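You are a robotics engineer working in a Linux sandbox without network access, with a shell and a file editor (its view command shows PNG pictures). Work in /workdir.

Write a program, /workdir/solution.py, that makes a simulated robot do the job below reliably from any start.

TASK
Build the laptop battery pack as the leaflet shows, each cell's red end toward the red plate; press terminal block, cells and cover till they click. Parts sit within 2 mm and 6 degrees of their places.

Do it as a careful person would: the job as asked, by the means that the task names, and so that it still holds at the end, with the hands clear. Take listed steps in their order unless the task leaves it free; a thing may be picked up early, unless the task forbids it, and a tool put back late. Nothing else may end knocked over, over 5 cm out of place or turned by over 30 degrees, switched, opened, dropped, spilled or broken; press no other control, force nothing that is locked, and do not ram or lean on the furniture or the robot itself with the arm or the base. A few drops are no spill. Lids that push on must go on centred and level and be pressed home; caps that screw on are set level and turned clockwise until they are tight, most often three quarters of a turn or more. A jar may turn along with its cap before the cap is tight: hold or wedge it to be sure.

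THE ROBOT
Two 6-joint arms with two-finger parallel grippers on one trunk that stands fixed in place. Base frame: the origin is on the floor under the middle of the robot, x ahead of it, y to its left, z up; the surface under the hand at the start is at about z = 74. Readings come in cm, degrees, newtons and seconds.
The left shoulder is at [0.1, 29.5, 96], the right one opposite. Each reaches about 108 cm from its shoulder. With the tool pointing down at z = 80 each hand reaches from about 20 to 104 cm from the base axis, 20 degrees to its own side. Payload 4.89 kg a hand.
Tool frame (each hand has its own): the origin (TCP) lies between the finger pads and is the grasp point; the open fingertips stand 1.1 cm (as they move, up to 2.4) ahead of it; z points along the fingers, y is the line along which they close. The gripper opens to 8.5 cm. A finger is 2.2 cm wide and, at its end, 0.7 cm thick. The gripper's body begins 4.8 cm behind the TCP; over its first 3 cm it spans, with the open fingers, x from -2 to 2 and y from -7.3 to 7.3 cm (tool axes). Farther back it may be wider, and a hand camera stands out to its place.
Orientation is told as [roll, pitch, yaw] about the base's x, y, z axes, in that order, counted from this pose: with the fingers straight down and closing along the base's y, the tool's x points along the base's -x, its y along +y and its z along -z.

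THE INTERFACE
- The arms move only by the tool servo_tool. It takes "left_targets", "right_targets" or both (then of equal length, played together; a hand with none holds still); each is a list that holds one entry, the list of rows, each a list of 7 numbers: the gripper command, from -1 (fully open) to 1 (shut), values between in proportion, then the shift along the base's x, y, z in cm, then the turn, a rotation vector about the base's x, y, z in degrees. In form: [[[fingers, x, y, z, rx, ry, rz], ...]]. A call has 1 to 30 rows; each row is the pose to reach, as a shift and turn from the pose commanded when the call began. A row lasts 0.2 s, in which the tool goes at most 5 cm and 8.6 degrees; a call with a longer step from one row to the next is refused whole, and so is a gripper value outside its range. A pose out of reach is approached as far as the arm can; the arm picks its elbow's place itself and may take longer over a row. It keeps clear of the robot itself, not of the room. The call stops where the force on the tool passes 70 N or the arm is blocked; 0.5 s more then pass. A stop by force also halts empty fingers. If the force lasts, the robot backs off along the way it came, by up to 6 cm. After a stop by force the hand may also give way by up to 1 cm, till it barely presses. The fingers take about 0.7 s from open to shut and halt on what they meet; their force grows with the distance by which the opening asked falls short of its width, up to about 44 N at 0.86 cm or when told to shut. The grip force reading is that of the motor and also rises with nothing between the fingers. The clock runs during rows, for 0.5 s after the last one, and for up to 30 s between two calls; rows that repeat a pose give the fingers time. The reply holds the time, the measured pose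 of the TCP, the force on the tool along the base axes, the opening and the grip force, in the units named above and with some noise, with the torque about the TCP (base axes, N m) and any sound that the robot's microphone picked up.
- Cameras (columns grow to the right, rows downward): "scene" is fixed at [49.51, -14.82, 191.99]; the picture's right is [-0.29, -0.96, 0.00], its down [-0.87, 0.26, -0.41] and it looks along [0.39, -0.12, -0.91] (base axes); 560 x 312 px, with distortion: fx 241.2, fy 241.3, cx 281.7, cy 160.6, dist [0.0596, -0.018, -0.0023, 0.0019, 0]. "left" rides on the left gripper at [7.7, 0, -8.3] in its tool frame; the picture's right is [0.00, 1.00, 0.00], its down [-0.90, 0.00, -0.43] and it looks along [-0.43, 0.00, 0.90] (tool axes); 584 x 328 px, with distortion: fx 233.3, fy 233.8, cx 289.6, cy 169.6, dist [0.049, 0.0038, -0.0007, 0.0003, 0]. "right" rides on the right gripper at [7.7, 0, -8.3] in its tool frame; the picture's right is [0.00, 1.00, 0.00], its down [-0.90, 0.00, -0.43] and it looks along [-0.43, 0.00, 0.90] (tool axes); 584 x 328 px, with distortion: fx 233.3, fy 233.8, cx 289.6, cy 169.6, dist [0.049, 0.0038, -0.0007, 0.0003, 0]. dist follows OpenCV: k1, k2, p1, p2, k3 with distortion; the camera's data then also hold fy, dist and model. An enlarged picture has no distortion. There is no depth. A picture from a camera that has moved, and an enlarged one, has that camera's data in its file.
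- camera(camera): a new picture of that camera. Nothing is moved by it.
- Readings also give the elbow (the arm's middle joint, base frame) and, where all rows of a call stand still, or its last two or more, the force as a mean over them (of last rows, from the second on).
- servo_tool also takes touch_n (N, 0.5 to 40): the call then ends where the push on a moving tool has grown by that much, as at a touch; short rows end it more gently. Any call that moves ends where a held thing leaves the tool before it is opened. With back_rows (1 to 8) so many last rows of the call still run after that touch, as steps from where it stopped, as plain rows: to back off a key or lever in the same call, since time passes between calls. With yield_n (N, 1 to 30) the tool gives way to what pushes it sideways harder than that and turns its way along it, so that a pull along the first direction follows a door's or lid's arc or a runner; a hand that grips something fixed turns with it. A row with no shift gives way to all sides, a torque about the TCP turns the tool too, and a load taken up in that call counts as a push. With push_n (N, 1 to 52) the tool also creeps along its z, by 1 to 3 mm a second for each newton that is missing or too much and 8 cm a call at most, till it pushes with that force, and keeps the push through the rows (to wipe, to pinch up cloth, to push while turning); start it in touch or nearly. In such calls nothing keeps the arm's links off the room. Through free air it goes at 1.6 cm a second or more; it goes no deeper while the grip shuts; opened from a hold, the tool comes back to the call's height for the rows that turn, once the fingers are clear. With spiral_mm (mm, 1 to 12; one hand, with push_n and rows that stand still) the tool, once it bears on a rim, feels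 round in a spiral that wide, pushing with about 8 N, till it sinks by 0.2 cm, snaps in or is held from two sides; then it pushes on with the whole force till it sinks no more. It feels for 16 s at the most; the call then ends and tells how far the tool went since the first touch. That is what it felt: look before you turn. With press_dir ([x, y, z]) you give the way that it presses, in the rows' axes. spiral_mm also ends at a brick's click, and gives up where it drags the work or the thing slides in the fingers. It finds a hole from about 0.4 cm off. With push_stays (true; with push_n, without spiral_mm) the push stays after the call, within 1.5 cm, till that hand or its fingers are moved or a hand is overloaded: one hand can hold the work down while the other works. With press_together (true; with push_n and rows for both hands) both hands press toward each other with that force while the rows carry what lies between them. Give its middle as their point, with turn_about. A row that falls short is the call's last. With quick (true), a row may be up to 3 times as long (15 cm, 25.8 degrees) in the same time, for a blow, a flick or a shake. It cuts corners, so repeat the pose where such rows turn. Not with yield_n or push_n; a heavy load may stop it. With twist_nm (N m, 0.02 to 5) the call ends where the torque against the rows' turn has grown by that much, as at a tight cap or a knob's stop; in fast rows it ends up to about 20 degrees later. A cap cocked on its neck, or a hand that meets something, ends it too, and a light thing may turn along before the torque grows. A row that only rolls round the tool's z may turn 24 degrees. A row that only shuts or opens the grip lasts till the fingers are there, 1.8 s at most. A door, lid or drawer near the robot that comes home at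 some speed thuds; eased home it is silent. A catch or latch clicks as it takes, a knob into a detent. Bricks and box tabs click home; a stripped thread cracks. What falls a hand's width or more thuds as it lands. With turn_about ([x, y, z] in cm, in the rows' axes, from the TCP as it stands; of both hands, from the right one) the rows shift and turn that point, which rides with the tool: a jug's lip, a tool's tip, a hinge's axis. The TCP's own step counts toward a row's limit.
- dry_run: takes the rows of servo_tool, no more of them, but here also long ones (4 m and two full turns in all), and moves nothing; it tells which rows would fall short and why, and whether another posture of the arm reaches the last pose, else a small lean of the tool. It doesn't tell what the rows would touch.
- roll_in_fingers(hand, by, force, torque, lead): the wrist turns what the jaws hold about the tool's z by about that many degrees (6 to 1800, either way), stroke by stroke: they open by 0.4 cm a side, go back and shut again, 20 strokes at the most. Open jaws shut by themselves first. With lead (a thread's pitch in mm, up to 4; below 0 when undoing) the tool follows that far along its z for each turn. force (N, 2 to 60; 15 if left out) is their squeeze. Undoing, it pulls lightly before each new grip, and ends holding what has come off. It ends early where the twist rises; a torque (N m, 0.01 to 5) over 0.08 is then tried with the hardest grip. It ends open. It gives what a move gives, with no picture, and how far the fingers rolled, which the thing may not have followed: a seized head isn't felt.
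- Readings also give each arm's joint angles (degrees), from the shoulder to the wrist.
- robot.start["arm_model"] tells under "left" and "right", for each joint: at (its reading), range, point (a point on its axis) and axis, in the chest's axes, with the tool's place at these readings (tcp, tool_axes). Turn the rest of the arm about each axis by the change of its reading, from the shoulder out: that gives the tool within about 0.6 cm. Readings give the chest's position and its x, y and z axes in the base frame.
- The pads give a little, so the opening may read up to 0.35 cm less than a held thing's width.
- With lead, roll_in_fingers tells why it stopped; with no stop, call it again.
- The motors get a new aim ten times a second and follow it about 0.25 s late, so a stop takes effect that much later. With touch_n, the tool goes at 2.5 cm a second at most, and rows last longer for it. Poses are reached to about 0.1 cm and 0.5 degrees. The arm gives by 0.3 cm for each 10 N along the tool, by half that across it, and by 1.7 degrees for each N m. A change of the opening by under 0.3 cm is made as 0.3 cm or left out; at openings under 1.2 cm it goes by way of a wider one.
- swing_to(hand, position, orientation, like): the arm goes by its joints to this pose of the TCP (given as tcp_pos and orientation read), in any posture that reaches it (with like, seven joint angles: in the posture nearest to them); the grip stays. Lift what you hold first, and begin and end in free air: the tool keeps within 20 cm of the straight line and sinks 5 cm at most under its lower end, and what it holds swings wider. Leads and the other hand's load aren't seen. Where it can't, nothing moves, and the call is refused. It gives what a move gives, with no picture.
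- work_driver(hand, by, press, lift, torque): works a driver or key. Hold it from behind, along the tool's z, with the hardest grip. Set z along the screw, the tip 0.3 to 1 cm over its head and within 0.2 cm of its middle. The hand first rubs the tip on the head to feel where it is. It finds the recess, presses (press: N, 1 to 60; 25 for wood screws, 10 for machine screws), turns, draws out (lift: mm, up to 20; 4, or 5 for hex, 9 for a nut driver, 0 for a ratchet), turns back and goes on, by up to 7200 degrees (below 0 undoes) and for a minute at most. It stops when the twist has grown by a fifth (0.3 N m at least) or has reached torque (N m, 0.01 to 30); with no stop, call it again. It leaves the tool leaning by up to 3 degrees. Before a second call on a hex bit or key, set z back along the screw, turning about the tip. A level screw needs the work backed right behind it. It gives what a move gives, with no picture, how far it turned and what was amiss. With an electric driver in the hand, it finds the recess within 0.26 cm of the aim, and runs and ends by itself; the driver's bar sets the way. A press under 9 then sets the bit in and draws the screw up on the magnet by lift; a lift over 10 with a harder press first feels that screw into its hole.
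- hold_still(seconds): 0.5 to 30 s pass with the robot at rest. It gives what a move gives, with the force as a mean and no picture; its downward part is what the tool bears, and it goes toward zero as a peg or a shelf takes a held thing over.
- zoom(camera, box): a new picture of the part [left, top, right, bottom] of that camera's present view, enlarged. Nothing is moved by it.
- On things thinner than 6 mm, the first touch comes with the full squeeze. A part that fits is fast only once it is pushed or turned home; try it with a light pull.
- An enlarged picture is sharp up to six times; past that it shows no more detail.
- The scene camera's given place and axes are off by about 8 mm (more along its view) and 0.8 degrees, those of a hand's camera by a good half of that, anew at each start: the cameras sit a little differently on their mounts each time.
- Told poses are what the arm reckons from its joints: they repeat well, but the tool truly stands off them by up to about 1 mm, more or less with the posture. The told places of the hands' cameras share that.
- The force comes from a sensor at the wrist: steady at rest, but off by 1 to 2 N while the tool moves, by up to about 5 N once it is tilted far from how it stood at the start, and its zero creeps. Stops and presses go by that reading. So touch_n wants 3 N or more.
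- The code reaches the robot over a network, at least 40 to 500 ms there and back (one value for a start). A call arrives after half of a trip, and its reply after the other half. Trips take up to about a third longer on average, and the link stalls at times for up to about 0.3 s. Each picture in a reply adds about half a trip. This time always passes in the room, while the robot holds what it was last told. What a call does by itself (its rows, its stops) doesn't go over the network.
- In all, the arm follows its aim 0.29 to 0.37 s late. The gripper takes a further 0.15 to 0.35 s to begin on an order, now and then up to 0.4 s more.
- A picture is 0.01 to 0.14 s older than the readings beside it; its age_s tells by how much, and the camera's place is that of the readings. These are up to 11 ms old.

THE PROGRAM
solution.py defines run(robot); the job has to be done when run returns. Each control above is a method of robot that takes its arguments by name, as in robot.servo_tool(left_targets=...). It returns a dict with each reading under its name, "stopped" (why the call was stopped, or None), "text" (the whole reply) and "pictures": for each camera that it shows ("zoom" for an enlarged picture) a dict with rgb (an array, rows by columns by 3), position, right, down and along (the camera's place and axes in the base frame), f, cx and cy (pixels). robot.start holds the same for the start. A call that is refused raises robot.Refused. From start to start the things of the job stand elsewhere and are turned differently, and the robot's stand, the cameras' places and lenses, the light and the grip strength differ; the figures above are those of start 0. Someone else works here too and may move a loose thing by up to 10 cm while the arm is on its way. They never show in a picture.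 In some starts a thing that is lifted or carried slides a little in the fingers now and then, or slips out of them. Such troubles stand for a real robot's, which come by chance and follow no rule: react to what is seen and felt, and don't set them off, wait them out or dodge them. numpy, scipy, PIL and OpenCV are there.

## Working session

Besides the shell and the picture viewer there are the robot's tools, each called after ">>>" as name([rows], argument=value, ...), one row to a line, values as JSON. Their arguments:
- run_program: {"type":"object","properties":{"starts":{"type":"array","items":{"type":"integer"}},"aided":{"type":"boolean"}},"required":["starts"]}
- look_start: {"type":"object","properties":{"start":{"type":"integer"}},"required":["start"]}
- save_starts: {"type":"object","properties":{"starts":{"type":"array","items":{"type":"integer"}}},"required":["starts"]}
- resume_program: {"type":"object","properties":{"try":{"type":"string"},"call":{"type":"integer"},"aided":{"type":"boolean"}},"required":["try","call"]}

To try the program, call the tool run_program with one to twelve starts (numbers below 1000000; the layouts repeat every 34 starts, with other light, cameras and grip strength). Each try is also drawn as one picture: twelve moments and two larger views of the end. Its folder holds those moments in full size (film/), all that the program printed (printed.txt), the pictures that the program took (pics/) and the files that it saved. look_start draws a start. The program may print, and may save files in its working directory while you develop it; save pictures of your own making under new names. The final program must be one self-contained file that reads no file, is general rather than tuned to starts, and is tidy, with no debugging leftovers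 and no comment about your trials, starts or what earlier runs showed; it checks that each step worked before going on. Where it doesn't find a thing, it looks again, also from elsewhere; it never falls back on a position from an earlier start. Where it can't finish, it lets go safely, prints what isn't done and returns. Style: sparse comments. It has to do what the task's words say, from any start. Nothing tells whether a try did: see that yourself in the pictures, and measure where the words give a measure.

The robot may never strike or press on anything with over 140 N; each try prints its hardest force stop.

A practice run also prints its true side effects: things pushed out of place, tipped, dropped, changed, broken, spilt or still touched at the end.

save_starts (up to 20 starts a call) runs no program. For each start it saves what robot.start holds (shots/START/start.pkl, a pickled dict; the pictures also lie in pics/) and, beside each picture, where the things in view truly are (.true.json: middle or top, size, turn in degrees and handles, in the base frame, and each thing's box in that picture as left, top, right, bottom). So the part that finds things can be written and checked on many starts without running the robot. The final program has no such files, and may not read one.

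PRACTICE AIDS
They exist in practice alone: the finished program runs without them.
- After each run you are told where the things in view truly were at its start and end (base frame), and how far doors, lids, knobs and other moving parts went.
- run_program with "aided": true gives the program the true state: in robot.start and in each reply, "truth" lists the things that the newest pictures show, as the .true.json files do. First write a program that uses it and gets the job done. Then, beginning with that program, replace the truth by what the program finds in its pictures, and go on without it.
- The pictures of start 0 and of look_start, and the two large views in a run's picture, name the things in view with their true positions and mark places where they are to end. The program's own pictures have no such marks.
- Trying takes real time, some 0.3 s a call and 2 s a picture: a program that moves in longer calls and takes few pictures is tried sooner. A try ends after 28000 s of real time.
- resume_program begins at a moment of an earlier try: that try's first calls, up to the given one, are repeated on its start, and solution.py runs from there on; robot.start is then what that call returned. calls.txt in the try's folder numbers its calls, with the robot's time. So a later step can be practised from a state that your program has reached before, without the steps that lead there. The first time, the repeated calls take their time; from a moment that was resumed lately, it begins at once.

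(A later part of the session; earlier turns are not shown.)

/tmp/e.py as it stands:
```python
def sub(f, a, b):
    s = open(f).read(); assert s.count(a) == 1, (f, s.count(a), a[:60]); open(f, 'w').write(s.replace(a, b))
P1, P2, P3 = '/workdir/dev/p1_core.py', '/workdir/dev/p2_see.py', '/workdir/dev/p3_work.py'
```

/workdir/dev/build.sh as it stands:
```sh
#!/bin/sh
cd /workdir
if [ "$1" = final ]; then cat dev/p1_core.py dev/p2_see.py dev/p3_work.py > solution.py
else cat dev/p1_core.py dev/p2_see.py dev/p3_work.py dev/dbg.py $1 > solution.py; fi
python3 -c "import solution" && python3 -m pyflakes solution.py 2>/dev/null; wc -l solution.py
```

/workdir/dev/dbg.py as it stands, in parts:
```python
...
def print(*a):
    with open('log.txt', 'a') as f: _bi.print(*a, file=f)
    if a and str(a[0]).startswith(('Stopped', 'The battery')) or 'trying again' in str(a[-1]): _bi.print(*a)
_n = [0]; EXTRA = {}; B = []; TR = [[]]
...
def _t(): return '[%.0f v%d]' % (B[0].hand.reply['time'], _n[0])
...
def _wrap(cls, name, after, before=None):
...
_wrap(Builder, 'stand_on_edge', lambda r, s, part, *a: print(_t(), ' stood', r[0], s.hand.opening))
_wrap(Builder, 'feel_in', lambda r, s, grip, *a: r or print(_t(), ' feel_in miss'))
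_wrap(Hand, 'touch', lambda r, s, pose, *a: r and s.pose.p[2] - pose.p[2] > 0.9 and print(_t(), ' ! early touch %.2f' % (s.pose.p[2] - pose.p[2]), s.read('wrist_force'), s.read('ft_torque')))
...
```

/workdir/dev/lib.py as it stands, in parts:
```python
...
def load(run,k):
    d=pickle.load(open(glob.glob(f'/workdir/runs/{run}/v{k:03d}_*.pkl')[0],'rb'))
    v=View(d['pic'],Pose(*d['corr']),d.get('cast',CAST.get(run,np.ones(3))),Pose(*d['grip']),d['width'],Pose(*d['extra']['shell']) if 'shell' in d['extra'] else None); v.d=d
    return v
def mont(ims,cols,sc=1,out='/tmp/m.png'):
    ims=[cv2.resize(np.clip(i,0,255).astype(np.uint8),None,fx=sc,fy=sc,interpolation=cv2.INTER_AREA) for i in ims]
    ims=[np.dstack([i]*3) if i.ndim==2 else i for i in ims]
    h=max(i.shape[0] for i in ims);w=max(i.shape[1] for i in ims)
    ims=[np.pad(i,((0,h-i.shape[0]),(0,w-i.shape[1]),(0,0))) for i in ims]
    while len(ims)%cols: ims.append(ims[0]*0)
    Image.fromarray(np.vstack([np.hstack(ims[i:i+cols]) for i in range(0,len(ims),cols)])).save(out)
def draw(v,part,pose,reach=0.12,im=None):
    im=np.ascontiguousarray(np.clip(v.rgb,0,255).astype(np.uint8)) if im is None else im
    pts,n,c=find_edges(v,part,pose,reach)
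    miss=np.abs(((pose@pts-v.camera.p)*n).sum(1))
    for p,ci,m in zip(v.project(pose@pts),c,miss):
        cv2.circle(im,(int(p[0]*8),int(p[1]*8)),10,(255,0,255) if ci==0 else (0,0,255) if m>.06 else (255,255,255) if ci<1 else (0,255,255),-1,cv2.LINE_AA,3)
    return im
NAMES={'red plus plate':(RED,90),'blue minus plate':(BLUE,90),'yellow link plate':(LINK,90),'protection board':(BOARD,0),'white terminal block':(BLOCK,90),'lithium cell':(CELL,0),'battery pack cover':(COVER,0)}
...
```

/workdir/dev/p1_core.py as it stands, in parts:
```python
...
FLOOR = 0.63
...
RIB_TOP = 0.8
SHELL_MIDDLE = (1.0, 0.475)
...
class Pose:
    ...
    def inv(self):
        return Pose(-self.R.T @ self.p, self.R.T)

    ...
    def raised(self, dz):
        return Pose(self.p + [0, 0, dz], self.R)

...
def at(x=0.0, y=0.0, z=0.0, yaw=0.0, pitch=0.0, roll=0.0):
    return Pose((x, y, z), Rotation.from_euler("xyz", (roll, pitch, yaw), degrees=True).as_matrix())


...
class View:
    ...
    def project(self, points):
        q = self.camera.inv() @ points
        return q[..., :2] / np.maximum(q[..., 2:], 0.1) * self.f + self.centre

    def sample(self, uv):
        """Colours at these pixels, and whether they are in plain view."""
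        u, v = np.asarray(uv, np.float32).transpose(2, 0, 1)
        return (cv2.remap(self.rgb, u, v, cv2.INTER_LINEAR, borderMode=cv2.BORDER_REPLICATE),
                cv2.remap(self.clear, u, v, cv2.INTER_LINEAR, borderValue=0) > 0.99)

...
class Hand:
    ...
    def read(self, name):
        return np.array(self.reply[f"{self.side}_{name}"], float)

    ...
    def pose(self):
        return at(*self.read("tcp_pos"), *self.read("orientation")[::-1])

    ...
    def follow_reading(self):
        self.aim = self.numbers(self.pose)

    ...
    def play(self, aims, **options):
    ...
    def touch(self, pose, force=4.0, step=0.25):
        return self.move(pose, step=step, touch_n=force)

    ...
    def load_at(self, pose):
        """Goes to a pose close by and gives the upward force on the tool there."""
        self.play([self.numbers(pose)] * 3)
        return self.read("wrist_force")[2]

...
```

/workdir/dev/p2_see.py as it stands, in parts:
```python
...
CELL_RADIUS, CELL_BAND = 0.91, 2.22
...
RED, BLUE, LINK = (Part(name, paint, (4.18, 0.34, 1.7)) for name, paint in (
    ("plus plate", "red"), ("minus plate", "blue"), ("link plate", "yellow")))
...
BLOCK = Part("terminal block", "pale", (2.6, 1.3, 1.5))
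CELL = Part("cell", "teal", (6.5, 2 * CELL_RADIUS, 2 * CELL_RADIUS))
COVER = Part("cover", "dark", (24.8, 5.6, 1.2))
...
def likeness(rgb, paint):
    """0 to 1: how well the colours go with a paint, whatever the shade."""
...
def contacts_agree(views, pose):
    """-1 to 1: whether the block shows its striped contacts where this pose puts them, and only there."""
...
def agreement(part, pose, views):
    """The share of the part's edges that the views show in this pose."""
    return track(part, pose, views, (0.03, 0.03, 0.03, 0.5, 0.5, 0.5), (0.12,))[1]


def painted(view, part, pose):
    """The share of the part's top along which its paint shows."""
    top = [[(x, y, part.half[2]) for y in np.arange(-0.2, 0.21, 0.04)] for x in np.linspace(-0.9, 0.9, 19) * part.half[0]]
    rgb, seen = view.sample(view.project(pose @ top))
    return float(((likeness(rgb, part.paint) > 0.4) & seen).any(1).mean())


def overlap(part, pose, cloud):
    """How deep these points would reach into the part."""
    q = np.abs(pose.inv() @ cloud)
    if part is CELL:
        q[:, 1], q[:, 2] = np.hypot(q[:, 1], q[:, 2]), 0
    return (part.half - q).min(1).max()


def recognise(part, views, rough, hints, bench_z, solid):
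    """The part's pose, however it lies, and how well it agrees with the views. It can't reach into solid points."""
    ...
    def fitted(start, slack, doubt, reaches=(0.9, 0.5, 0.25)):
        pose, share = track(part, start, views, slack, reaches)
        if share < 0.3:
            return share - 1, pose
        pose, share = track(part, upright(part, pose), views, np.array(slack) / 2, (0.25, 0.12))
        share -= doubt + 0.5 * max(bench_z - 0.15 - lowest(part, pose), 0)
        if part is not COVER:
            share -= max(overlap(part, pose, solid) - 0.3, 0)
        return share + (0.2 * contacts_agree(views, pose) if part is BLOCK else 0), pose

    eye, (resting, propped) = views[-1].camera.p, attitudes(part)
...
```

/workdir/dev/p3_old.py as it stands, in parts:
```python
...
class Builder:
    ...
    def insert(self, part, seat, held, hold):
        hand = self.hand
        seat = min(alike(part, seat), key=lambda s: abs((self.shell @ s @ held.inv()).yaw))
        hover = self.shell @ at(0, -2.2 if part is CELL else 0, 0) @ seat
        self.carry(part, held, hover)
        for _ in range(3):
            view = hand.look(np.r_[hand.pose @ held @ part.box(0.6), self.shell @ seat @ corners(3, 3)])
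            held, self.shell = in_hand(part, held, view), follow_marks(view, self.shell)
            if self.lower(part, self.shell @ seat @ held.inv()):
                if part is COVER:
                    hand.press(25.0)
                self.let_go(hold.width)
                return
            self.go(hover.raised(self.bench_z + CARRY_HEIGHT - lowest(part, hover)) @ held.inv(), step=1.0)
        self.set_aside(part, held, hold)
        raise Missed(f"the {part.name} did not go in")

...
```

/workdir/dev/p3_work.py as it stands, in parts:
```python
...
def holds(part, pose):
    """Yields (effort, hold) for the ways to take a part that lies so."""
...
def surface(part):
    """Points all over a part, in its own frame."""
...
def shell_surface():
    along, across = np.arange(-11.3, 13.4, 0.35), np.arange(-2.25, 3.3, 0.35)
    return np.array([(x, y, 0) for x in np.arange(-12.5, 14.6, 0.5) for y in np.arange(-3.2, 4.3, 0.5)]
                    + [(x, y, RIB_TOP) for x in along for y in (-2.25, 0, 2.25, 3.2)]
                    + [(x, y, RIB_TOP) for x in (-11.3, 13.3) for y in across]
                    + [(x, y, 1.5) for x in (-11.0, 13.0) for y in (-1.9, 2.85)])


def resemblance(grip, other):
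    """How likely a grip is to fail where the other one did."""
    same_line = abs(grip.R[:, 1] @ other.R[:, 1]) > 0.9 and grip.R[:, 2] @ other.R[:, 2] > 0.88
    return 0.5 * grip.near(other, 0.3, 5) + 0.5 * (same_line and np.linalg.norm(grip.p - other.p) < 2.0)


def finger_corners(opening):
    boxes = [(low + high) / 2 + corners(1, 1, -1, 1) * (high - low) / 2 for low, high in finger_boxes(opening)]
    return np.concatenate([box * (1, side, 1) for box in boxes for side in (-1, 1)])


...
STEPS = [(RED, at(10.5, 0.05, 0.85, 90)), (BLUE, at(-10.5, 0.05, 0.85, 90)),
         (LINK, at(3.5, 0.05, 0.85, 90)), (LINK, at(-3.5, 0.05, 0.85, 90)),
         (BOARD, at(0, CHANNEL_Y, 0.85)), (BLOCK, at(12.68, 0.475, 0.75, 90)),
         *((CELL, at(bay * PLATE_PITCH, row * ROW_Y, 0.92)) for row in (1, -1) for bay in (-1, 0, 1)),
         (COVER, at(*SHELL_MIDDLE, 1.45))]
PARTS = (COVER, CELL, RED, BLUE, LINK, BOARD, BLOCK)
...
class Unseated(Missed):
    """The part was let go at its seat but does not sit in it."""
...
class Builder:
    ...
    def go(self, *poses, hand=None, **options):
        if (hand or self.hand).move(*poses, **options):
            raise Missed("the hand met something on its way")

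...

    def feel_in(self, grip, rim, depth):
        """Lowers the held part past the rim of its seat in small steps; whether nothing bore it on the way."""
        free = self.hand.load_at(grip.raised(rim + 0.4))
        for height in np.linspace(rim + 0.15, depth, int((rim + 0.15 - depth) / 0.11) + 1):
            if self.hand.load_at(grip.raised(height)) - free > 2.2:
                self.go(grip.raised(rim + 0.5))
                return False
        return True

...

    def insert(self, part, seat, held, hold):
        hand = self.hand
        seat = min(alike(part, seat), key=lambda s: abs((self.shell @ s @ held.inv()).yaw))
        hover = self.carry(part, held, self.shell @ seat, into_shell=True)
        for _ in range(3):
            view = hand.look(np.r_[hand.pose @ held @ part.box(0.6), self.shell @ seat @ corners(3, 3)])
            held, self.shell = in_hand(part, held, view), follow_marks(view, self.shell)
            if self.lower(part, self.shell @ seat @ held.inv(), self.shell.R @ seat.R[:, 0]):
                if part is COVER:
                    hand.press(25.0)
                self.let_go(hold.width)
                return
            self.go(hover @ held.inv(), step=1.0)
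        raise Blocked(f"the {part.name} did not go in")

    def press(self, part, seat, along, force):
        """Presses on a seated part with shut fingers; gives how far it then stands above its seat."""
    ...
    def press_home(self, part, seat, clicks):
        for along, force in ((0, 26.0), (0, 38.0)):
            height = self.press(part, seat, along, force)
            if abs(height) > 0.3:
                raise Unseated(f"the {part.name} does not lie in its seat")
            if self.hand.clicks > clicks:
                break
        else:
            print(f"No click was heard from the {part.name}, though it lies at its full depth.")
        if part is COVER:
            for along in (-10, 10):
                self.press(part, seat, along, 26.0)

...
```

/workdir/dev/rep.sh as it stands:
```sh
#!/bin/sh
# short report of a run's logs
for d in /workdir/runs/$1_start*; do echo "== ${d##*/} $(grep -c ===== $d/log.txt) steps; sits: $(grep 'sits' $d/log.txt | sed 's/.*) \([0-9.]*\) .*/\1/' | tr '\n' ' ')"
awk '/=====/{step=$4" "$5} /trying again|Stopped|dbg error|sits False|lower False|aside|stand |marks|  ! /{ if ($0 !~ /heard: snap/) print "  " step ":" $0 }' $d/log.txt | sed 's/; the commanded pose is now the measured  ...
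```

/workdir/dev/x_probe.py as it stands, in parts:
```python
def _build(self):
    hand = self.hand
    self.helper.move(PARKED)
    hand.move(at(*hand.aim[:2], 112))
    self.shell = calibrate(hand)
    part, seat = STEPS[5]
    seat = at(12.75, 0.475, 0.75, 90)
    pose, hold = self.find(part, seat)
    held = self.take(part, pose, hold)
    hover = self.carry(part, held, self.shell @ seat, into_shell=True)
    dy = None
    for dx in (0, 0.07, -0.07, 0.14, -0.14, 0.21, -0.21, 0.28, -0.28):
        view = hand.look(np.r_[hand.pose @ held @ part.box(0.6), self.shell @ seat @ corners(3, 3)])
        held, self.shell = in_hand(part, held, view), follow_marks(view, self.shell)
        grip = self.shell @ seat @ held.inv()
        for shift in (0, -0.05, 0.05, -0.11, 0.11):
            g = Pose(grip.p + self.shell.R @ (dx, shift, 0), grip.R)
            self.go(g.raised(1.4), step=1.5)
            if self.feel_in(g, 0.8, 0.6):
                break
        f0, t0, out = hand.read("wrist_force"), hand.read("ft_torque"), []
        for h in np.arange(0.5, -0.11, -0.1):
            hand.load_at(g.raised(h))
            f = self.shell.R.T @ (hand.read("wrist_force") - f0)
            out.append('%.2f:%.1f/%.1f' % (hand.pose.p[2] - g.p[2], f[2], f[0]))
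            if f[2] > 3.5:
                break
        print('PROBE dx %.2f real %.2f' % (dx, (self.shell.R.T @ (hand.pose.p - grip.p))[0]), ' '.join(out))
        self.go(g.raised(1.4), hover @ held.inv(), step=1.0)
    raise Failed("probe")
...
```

```bash
cd /workdir; cat > /tmp/e4.py <<'E'
exec(open('/tmp/e.py').read())
s=open(P3).read()
a=s.index('    def feel_in('); b=s.index('    def insert(')
s=s[:a]+'''    def feel_in(self, grip, along, clear, depth):
        """Lowers the held part in small steps and shifts it wherever something bears it. Gives the grip that went in."""
        for shift in (0, 0.05, -0.05, 0.11, -0.11, 0.17, -0.17, 0.24, -0.24):
            way = Pose(grip.p + shift * along, grip.R)
            free = self.hand.load_at(way.raised(clear))
            heights = np.linspace(clear - 0.25, depth, int((clear - 0.25 - depth) / 0.11) + 2)
            if all(self.hand.load_at(way.raised(height)) - free < 2.2 for height in heights):
                return way
            self.go(way.raised(clear + 0.05))
        return None

    def lower(self, part, grip):
        """Lowers the held part into its seat; whether it went in. Cells and block fit tightly."""
        hand, (along, across, _) = self.hand, self.shell.R.T
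        rim = 1.7 if part is CELL else RIB_TOP
        hand.follow_reading()
        self.go(grip.raised(hand.aim[2] - grip.p[2]), grip.raised(rim + 0.6), step=1.5)
        if part is CELL:
            depth = np.clip(self.shell.p[2] + 1.85 - (grip @ finger_corners(2 * CELL_RADIUS))[:, 2].min(), 0, 1.25)
            return self.feel_in(grip, along, rim + 0.4, depth) is not None
        if part is BLOCK:
            # First between the pocket's sides, then past its low back wall; its outer sill has a lead-in.
            grip = self.feel_in(Pose(grip.p + 0.05 * along, grip.R), across, rim + 0.4, 0.6)
            grip = grip and self.feel_in(grip, along, 0.65, 0.2)
            if grip is None:
                return False
        allowed = 0.55 if part is COVER else 0.3
        hand.touch(grip.raised(-0.3), *((3.0, 0.15) if part is BLOCK else ()))
        if hand.pose.p[2] - grip.p[2] > allowed and part is not BLOCK:
            hand.play([hand.aim] * 3, push_n=9.0, spiral_mm=3.0)
        return hand.pose.p[2] - grip.p[2] < allowed

'''+s[b:]
open(P3,'w').write(s)
sub(P3, '''self.lower(part, self.shell @ seat @ held.inv(), self.shell.R @ seat.R[:, 0]):''', '''self.lower(part, self.shell @ seat @ held.inv()):''')
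sub(P3, 'at(12.68, 0.475, 0.75, 90)', 'at(12.75, 0.475, 0.75, 90)')
sub(P3, '''        for along, force in ((0, 26.0), (0, 38.0)):
            height = self.press(part, seat, along, force)
            if abs(height) > 0.3:
                raise Unseated(f"the {part.name} does not lie in its seat")
            if self.hand.clicks > clicks:
                break
        else:
            print(f"No click was heard from the {part.name}, though it lies at its full depth.")
''', '''        for force in (26.0, 38.0):
            height = self.press(part, seat, 0, force)
            if not -0.4 < height < 0.05:
                raise Unseated(f"the {part.name} does not lie at its depth")
            if self.hand.clicks > clicks:
                break
        else:
            print(f"No click was heard from the {part.name}, though it lies at its full depth.")
''')
D='/workdir/dev/dbg.py'
sub(D, '''_wrap(Builder, 'feel_in', lambda r, s, grip, *a: r or print(_t(), ' feel_in miss'))''', '''_wrap(Builder, 'feel_in', lambda r, s, grip, along, clear, depth: (r is grip or r is None or abs((r.p - grip.p) @ along) > .01) and print(_t(), ' feel_in shift', clear, r and '%.2f' % ((r.p - grip.p) @ along)))''')
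sub(D, '''or 'trying again' in str(a[-1])''', '''or 'trying again' in str(a[-1]) or 'No click' in str(a[0]) or 'left its' in str(a[0])''')
E
python3 /tmp/e4.py; sed -i 's/trying again|Stopped/trying again|No click|left its|feel_in|Stopped/; s/steps; sits/steps, $(grep -c "heard: snap" $d\/log.txt) snaps; sits/' dev/rep.sh
cat > /tmp/a.py <<'E'
exec(open('/workdir/dev/lib.py').read())
def solid(v):
    sh=Pose(*v.d['extra']['shell']); n=v.d['extra']['done']
    return sh, sh @ np.concatenate([shell_surface()] + [seat @ surface(part) for part, seat in STEPS[:n]])
def rec(run, ks, part, hints=()):
    vs=[load(run,k) for k in ks]; sh,cl=solid(vs[-1])
    nxt=load(run,ks[-1]+1); rough=Pose(*nxt.d['extra']['rough'])
    near=[sh@s for k,s in STEPS if k is part and np.linalg.norm(((sh@s).p-rough.p)[:2])<2.5]
    p,s=recognise(part,vs,rough,[*hints,*near],sh.p[2]-FLOOR,cl)
    print(run,ks,'->',sh.inv()@p,'%.2f'%s,'contacts',['%.2f'%contacts_agree([v],p) for v in vs],'agree',['%.2f'%agreement(part,p,[v]) for v in vs], 'overlap %.2f'%overlap(part,p,cl))
    return [draw(v,part,p) for v in vs]
ims=[]
for ks in ((61,62),(89,90),(95,96),(63,64)): ims+=rec('021_start13',ks,BLOCK)
mont(ims,2,.8)
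E
python3 /tmp/a.py
```

```text
021_start13 (61, 62) -> (13.39 0.48 0.89 | 66.1 0.9 90.2) 0.61 contacts ['0.00', '1.00'] agree ['0.94', '0.89'] overlap 0.61
021_start13 (89, 90) -> (23.65 5.59 0.13 | 89.4 -0.3 155.6) 0.63 contacts ['0.00', '0.00'] agree ['0.76', '0.52'] overlap -5.88
021_start13 (95, 96) -> (34.15 -7.91 0.03 | 179.8 0.2 -114.6) 0.61 contacts ['0.00', '0.00'] agree ['0.78', '0.49'] overlap -19.18
021_start13 (63, 64) -> (3.17 -19.26 0.14 | 90.8 -0.3 -0.8) 0.48 contacts ['0.00', '-1.00'] agree ['0.46', '0.71'] overlap -15.08
```

View /tmp/m.png

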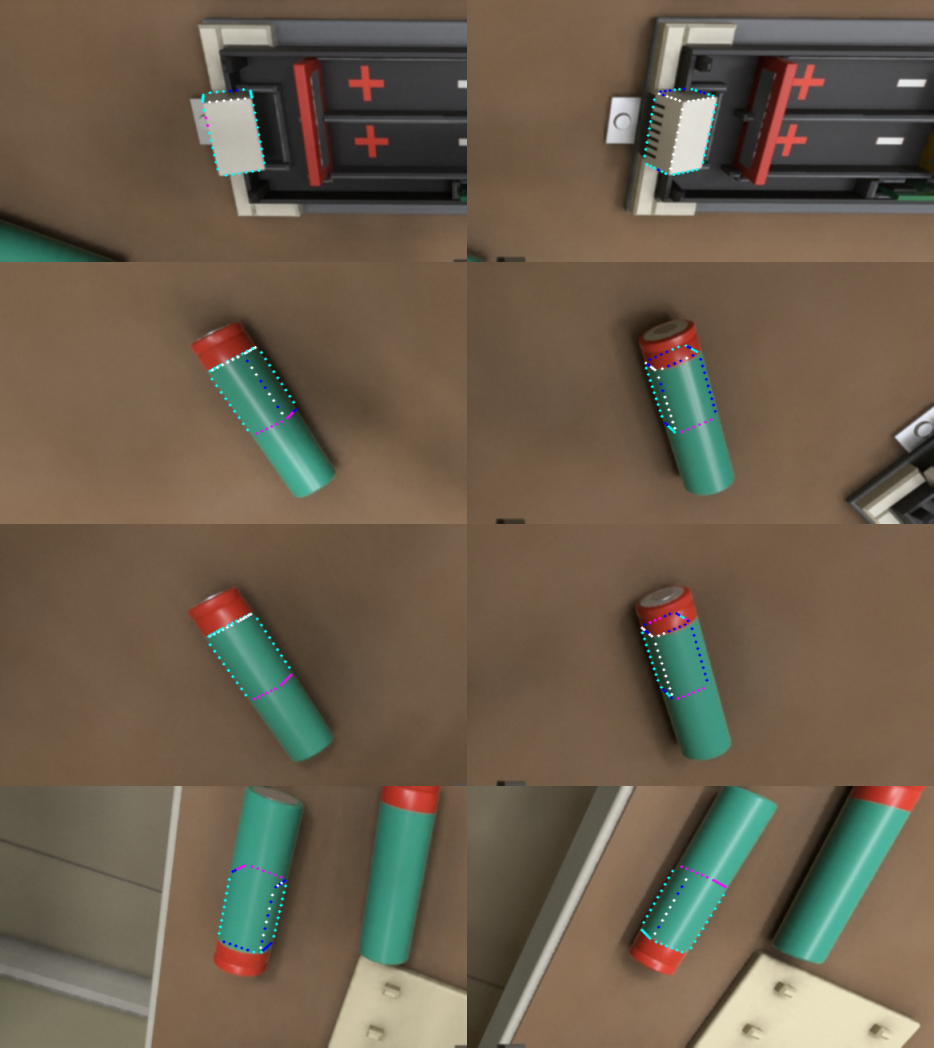

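```bash
cd /workdir; cat > /tmp/e5.py <<'E'
exec(open('/tmp/e.py').read())
sub(P3, '''                    + [(x, y, RIB_TOP) for x in along for y in (-2.25, 0, 2.25, 3.2)]
                    + [(x, y, RIB_TOP) for x in (-11.3, 13.3) for y in across]
''', '''                    + [(x, y, RIB_TOP) for x in along for y in (-2.25, 0, 2.25, 3.2) if x < 10.3 or y not in (0, 2.25)]
                    + [(x, y, RIB_TOP) for x in (-11.3, 13.3) for y in across if x < 0 or abs(y - SHELL_MIDDLE[1]) > 1.4]
                    + [(x, y, RIB_TOP) for x in along[along > 12] for y in (-0.95, 1.9)]
''')
sub(P2, '''        return share + (0.2 * contacts_agree(views, pose) if part is BLOCK else 0), pose
''', '''        if part is BLOCK:
            middle, _ = views[-1].sample(views[-1].project(pose.p[None, None]))
            share += 0.2 * contacts_agree(views, pose) - 0.4 * max(likeness(middle, paint).max() for paint in ("teal", "red"))
        return share, pose
''')
E
python3 /tmp/e5.py; python3 /tmp/a.py
cat > dev/smoke.py <<'E'
exec(open('/workdir/dev/lib.py').read())
for part in PARTS:
    for pose in (at(), at(roll=90), at(pitch=20), at(pitch=90)):
        print(part.name[:6], len(list(holds(part, pose))), end='; ')
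print(resemblance(at(), at(0.1)), resemblance(at(), at(1, yaw=180)), resemblance(at(), at(pitch=40)))
v=load('020_start5',20); print(painted(v, RED, Pose(*v.d['extra']['shell'])@STEPS[0][1]))
E
python3 dev/smoke.py; dev/build.sh dev/x_rand.py
```

```text
021_start13 (61, 62) -> (13.39 0.48 0.89 | 66.1 0.9 90.2) 0.92 contacts ['0.00', '1.00'] agree ['0.94', '0.87'] overlap 0.00
021_start13 (89, 90) -> (23.65 5.59 0.13 | 89.4 -0.3 155.6) 0.23 contacts ['0.00', '0.00'] agree ['0.76', '0.52'] overlap -5.88
021_start13 (95, 96) -> (34.15 -7.91 0.03 | 179.8 0.2 -114.6) 0.21 contacts ['0.00', '0.00'] agree ['0.78', '0.49'] overlap -19.18
021_start13 (63, 64) -> (3.17 -19.26 0.14 | 90.8 -0.3 -0.8) 0.08 contacts ['0.00', '-1.00'] agree ['0.46', '0.71'] overlap -15.08
cover 500; cover 500; cover 500; cover 1000; cell 280; cell 280; cell 280; cell 280; plus p 200; plus p 208; plus p 200; plus p 200; minus  200; minus  208; minus  200; minus  200; link p 200; link p 208; link p 200; link p 200; protec 100; protec 104; protec 100; protec 200; termin 216; termin 216; termin 216; termin 216; 1.0 0.5 0.0
0.0
1605 solution.py
```

```bash
cd /workdir; ls shots | head -30 | tr '\n' ' '; ls shots/0 shots/0/pics 2>/dev/null; python3 - <<'E'
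import json,glob
f=glob.glob('/workdir/shots/*/pics/*scene*.true.json')[0]
T=json.load(open(f)); print(type(T), T.keys() if isinstance(T,dict) else len(T))
L=T['things'] if isinstance(T,dict) and 'things' in T else T
for t in (L if isinstance(L,list) else []):
    if 'shell' in t['name'] or 'place' in str(t).lower(): print(t)
E
grep -h "sits" runs/02[01]_start*/log.txt | sed 's/\[[0-9]* v[0-9]*\]//' | head -0; for d in runs/018_start* runs/02[01]_start*; do echo "${d##*/} $(grep 'sits True' $d/log.txt | head -5 | sed 's/.*True (\(\S*\) \(\S*\) \(\S*\) | \(\S*\) \(\S*\) \(\S*\)).*/\1,\2/' | tr '\n' ' ')"; done
```

```text
0 1 10 11 12 13 14 15 16 17 18 19 2 3 4 5 6 7 8 9 shots/0:
pics
start.pkl

shots/0/pics:
000_left.json
000_left.png
000_left.true.json
000_right.json
000_right.png
000_right.true.json
000_scene.json
000_scene.png
000_scene.true.json
<class 'dict'> dict_keys(['time_s', 'things'])
018_start10 0.05,-0.02 -0.01,-0.01 -0.00,-0.02 0.01,0.03 -0.03,0.04 
018_start16 0.01,0.03 0.02,0.05 0.01,0.01 0.02,-0.02 0.03,0.03 
018_start19 -0.05,-0.01 0.03,0.05 -0.04,0.04 -0.01,0.03 0.04,0.05 
018_start4 -0.04,-0.01 -0.04,-0.01 0.01,-0.01 0.01,0.01 0.01,0.04 
018_start6 -0.01,0.00 0.01,-0.02 0.04,0.03 0.03,-0.01 0.00,0.06 
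018_start8 -0.02,-0.01 0.01,0.03 0.01,-0.01 -0.03,-0.03 -0.06,0.06 
020_start0 -0.05,0.01 0.02,0.02 0.07,0.04 0.05,0.01 -0.01,0.08 
020_start11 0.05,0.04 -0.02,-0.02 -0.05,0.04 0.06,-0.01 -0.02,0.08 
020_start12 0.02,-0.02 -0.03,0.04 -0.06,-0.02 0.08,-0.00 -0.04,0.08 
020_start14 
020_start15 0.02,-0.03 -0.00,0.04 0.04,-0.03 0.08,-0.04 -0.00,0.07 
020_start17 0.01,-0.03 -0.01,0.00 -0.01,-0.01 0.00,-0.02 0.07,0.09 
020_start5 0.00,0.00 0.03,0.02 0.00,0.04 -0.01,0.03 0.03,0.08 
020_start9 -0.00,0.00 -0.00,0.02 
021_start1 0.01,-0.01 0.01,-0.02 0.00,-0.02 0.04,-0.02 0.00,0.09 
021_start12 0.06,-0.00 -0.01,-0.02 0.03,0.03 0.04,-0.03 0.00,0.07 
021_start13 0.00,-0.02 0.03,-0.02 0.02,-0.03 -0.06,0.01 0.02,0.07 
021_start14 0.01,0.03 -0.00,0.02 0.01,-0.01 0.00,-0.02 0.04,0.08 
021_start15 0.03,-0.01 0.01,-0.03 0.07,0.02 0.01,0.08 0.08,-0.00 
021_start18 0.05,0.02 0.01,0.05 0.03,0.03 0.07,-0.01 0.01,0.07 
021_start2 0.04,0.05 0.03,0.01 0.04,-0.00 
021_start9 0.02,0.01 0.04,0.01 0.04,0.02 0.04,0.00 -0.01,-0.02 
```

View /workdir/runs/018_start10/film.png

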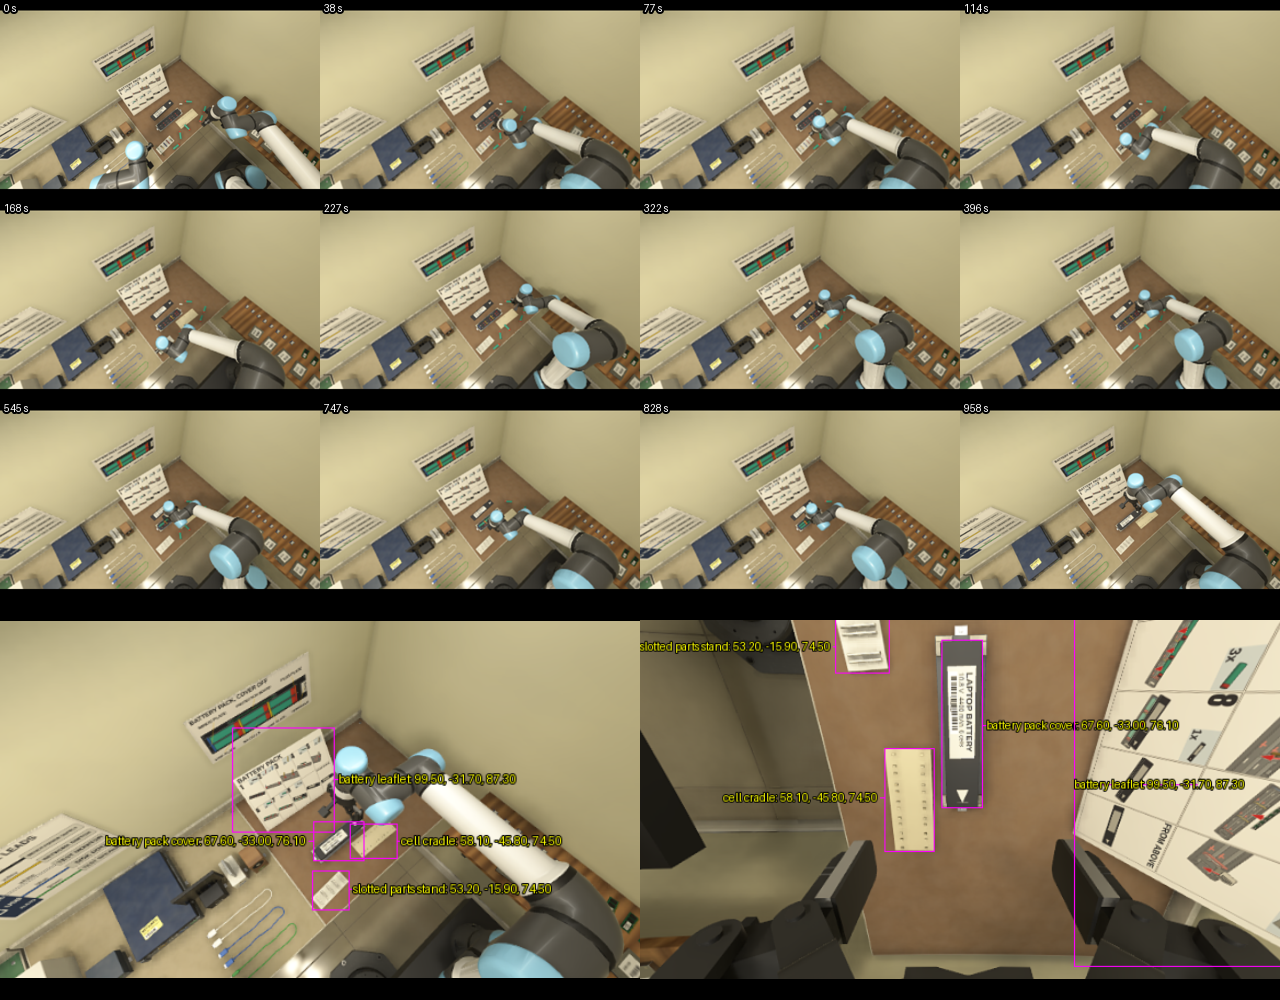

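```bash
cd /workdir; cat > /tmp/a2.py <<'E'
exec(open('/workdir/dev/lib.py').read())
acc={}
for d in sorted(glob.glob('/workdir/runs/018_start*')+glob.glob('/workdir/runs/02[01]_start*')):
    best={}
    for f in sorted(glob.glob(d+'/v*_sits.pkl')):
        D=pickle.load(open(f,'rb')); T=D['truth'] or []; n=D['extra']['done']; sh=Pose(*D['extra']['shell'])
        ts=[t for t in T if 'shell' in t['name']]
        if not ts: continue
        S=at(*ts[0]['centre'],ts[0]['yaw'])@at(-1,-.475,-0.55)
        for k,(part,seat) in enumerate(STEPS[:n+1]):
            c=[t for t in T if NAMES.get(t['name'],(0,))[0] is part]
            if not c: continue
            t=min(c,key=lambda t:np.linalg.norm(S.inv()@t['centre']-seat.p))
            off=S.inv()@t['centre']-seat.p
            if np.linalg.norm(off)<.5 and (part is not BLOCK or t['tilt']<5): best[k]=np.r_[off,(sh.inv()@t['centre']-seat.p)[:2],(t['yaw']+NAMES[t['name']][1]-S.yaw-seat.yaw+90)%180-90,min(t['tilt'],180-t['tilt']) if part is not CELL else 0]
    for k,o in best.items(): acc.setdefault(k,[]).append(o)
for k in sorted(acc):
    a=np.array(acc[k]); print(k,STEPS[k][0].name[:8],len(a),'mean',a.mean(0),'max',np.abs(a).max(0))
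E
python3 /tmp/a2.py
```

```text
0 plus pla 21 mean [ 0.02 -0.02 -0.   -0.    0.03  0.05  0.  ] max [0.1  0.08 0.   0.17 0.16 1.   0.  ]
1 minus pl 21 mean [-0.02 -0.02 -0.   -0.05  0.03 -0.1   0.  ] max [0.1  0.08 0.   0.16 0.14 2.   0.  ]
2 link pla 20 mean [ 0.01 -0.02 -0.   -0.03  0.03  0.15  0.  ] max [0.1  0.08 0.   0.12 0.2  1.   0.  ]
3 link pla 20 mean [-0.01 -0.02 -0.   -0.04  0.03  0.15  0.  ] max [0.1  0.12 0.   0.15 0.16 1.   0.  ]
4 protecti 19 mean [ 0.01 -0.02 -0.   -0.02  0.03 -0.    0.  ] max [0.1  0.12 0.   0.13 0.16 0.   0.  ]
5 terminal 17 mean [-0.01 -0.    0.01 -0.04  0.06 -0.18  0.24] max [0.05 0.1  0.1  0.17 0.19 1.   4.  ]
6 cell 12 mean [ 0.    0.    0.03 -0.04  0.05  0.08  0.  ] max [0.   0.   0.03 0.13 0.16 1.   0.  ]
7 cell 12 mean [ 0.   -0.    0.03 -0.04  0.05 -0.    0.  ] max [0.   0.   0.03 0.13 0.17 0.   0.  ]
8 cell 12 mean [-0.   -0.    0.03 -0.04  0.05 -0.    0.  ] max [0.   0.   0.03 0.13 0.18 0.   0.  ]
9 cell 12 mean [-0.   -0.04  0.03 -0.04  0.01 -0.08  0.  ] max [0.   0.05 0.03 0.13 0.11 1.   0.  ]
10 cell 11 mean [-0.   -0.05  0.03 -0.05  0.01 -0.09  0.  ] max [0.   0.05 0.03 0.13 0.12 1.   0.  ]
11 cell 11 mean [-0.   -0.05  0.03 -0.05  0.02  0.09  0.  ] max [0.   0.05 0.03 0.13 0.13 1.   0.  ]
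12 cover 10 mean [ 0.   -0.   -0.   -0.05  0.06 -0.    0.  ] max [0.   0.   0.   0.13 0.17 0.   0.  ]
```

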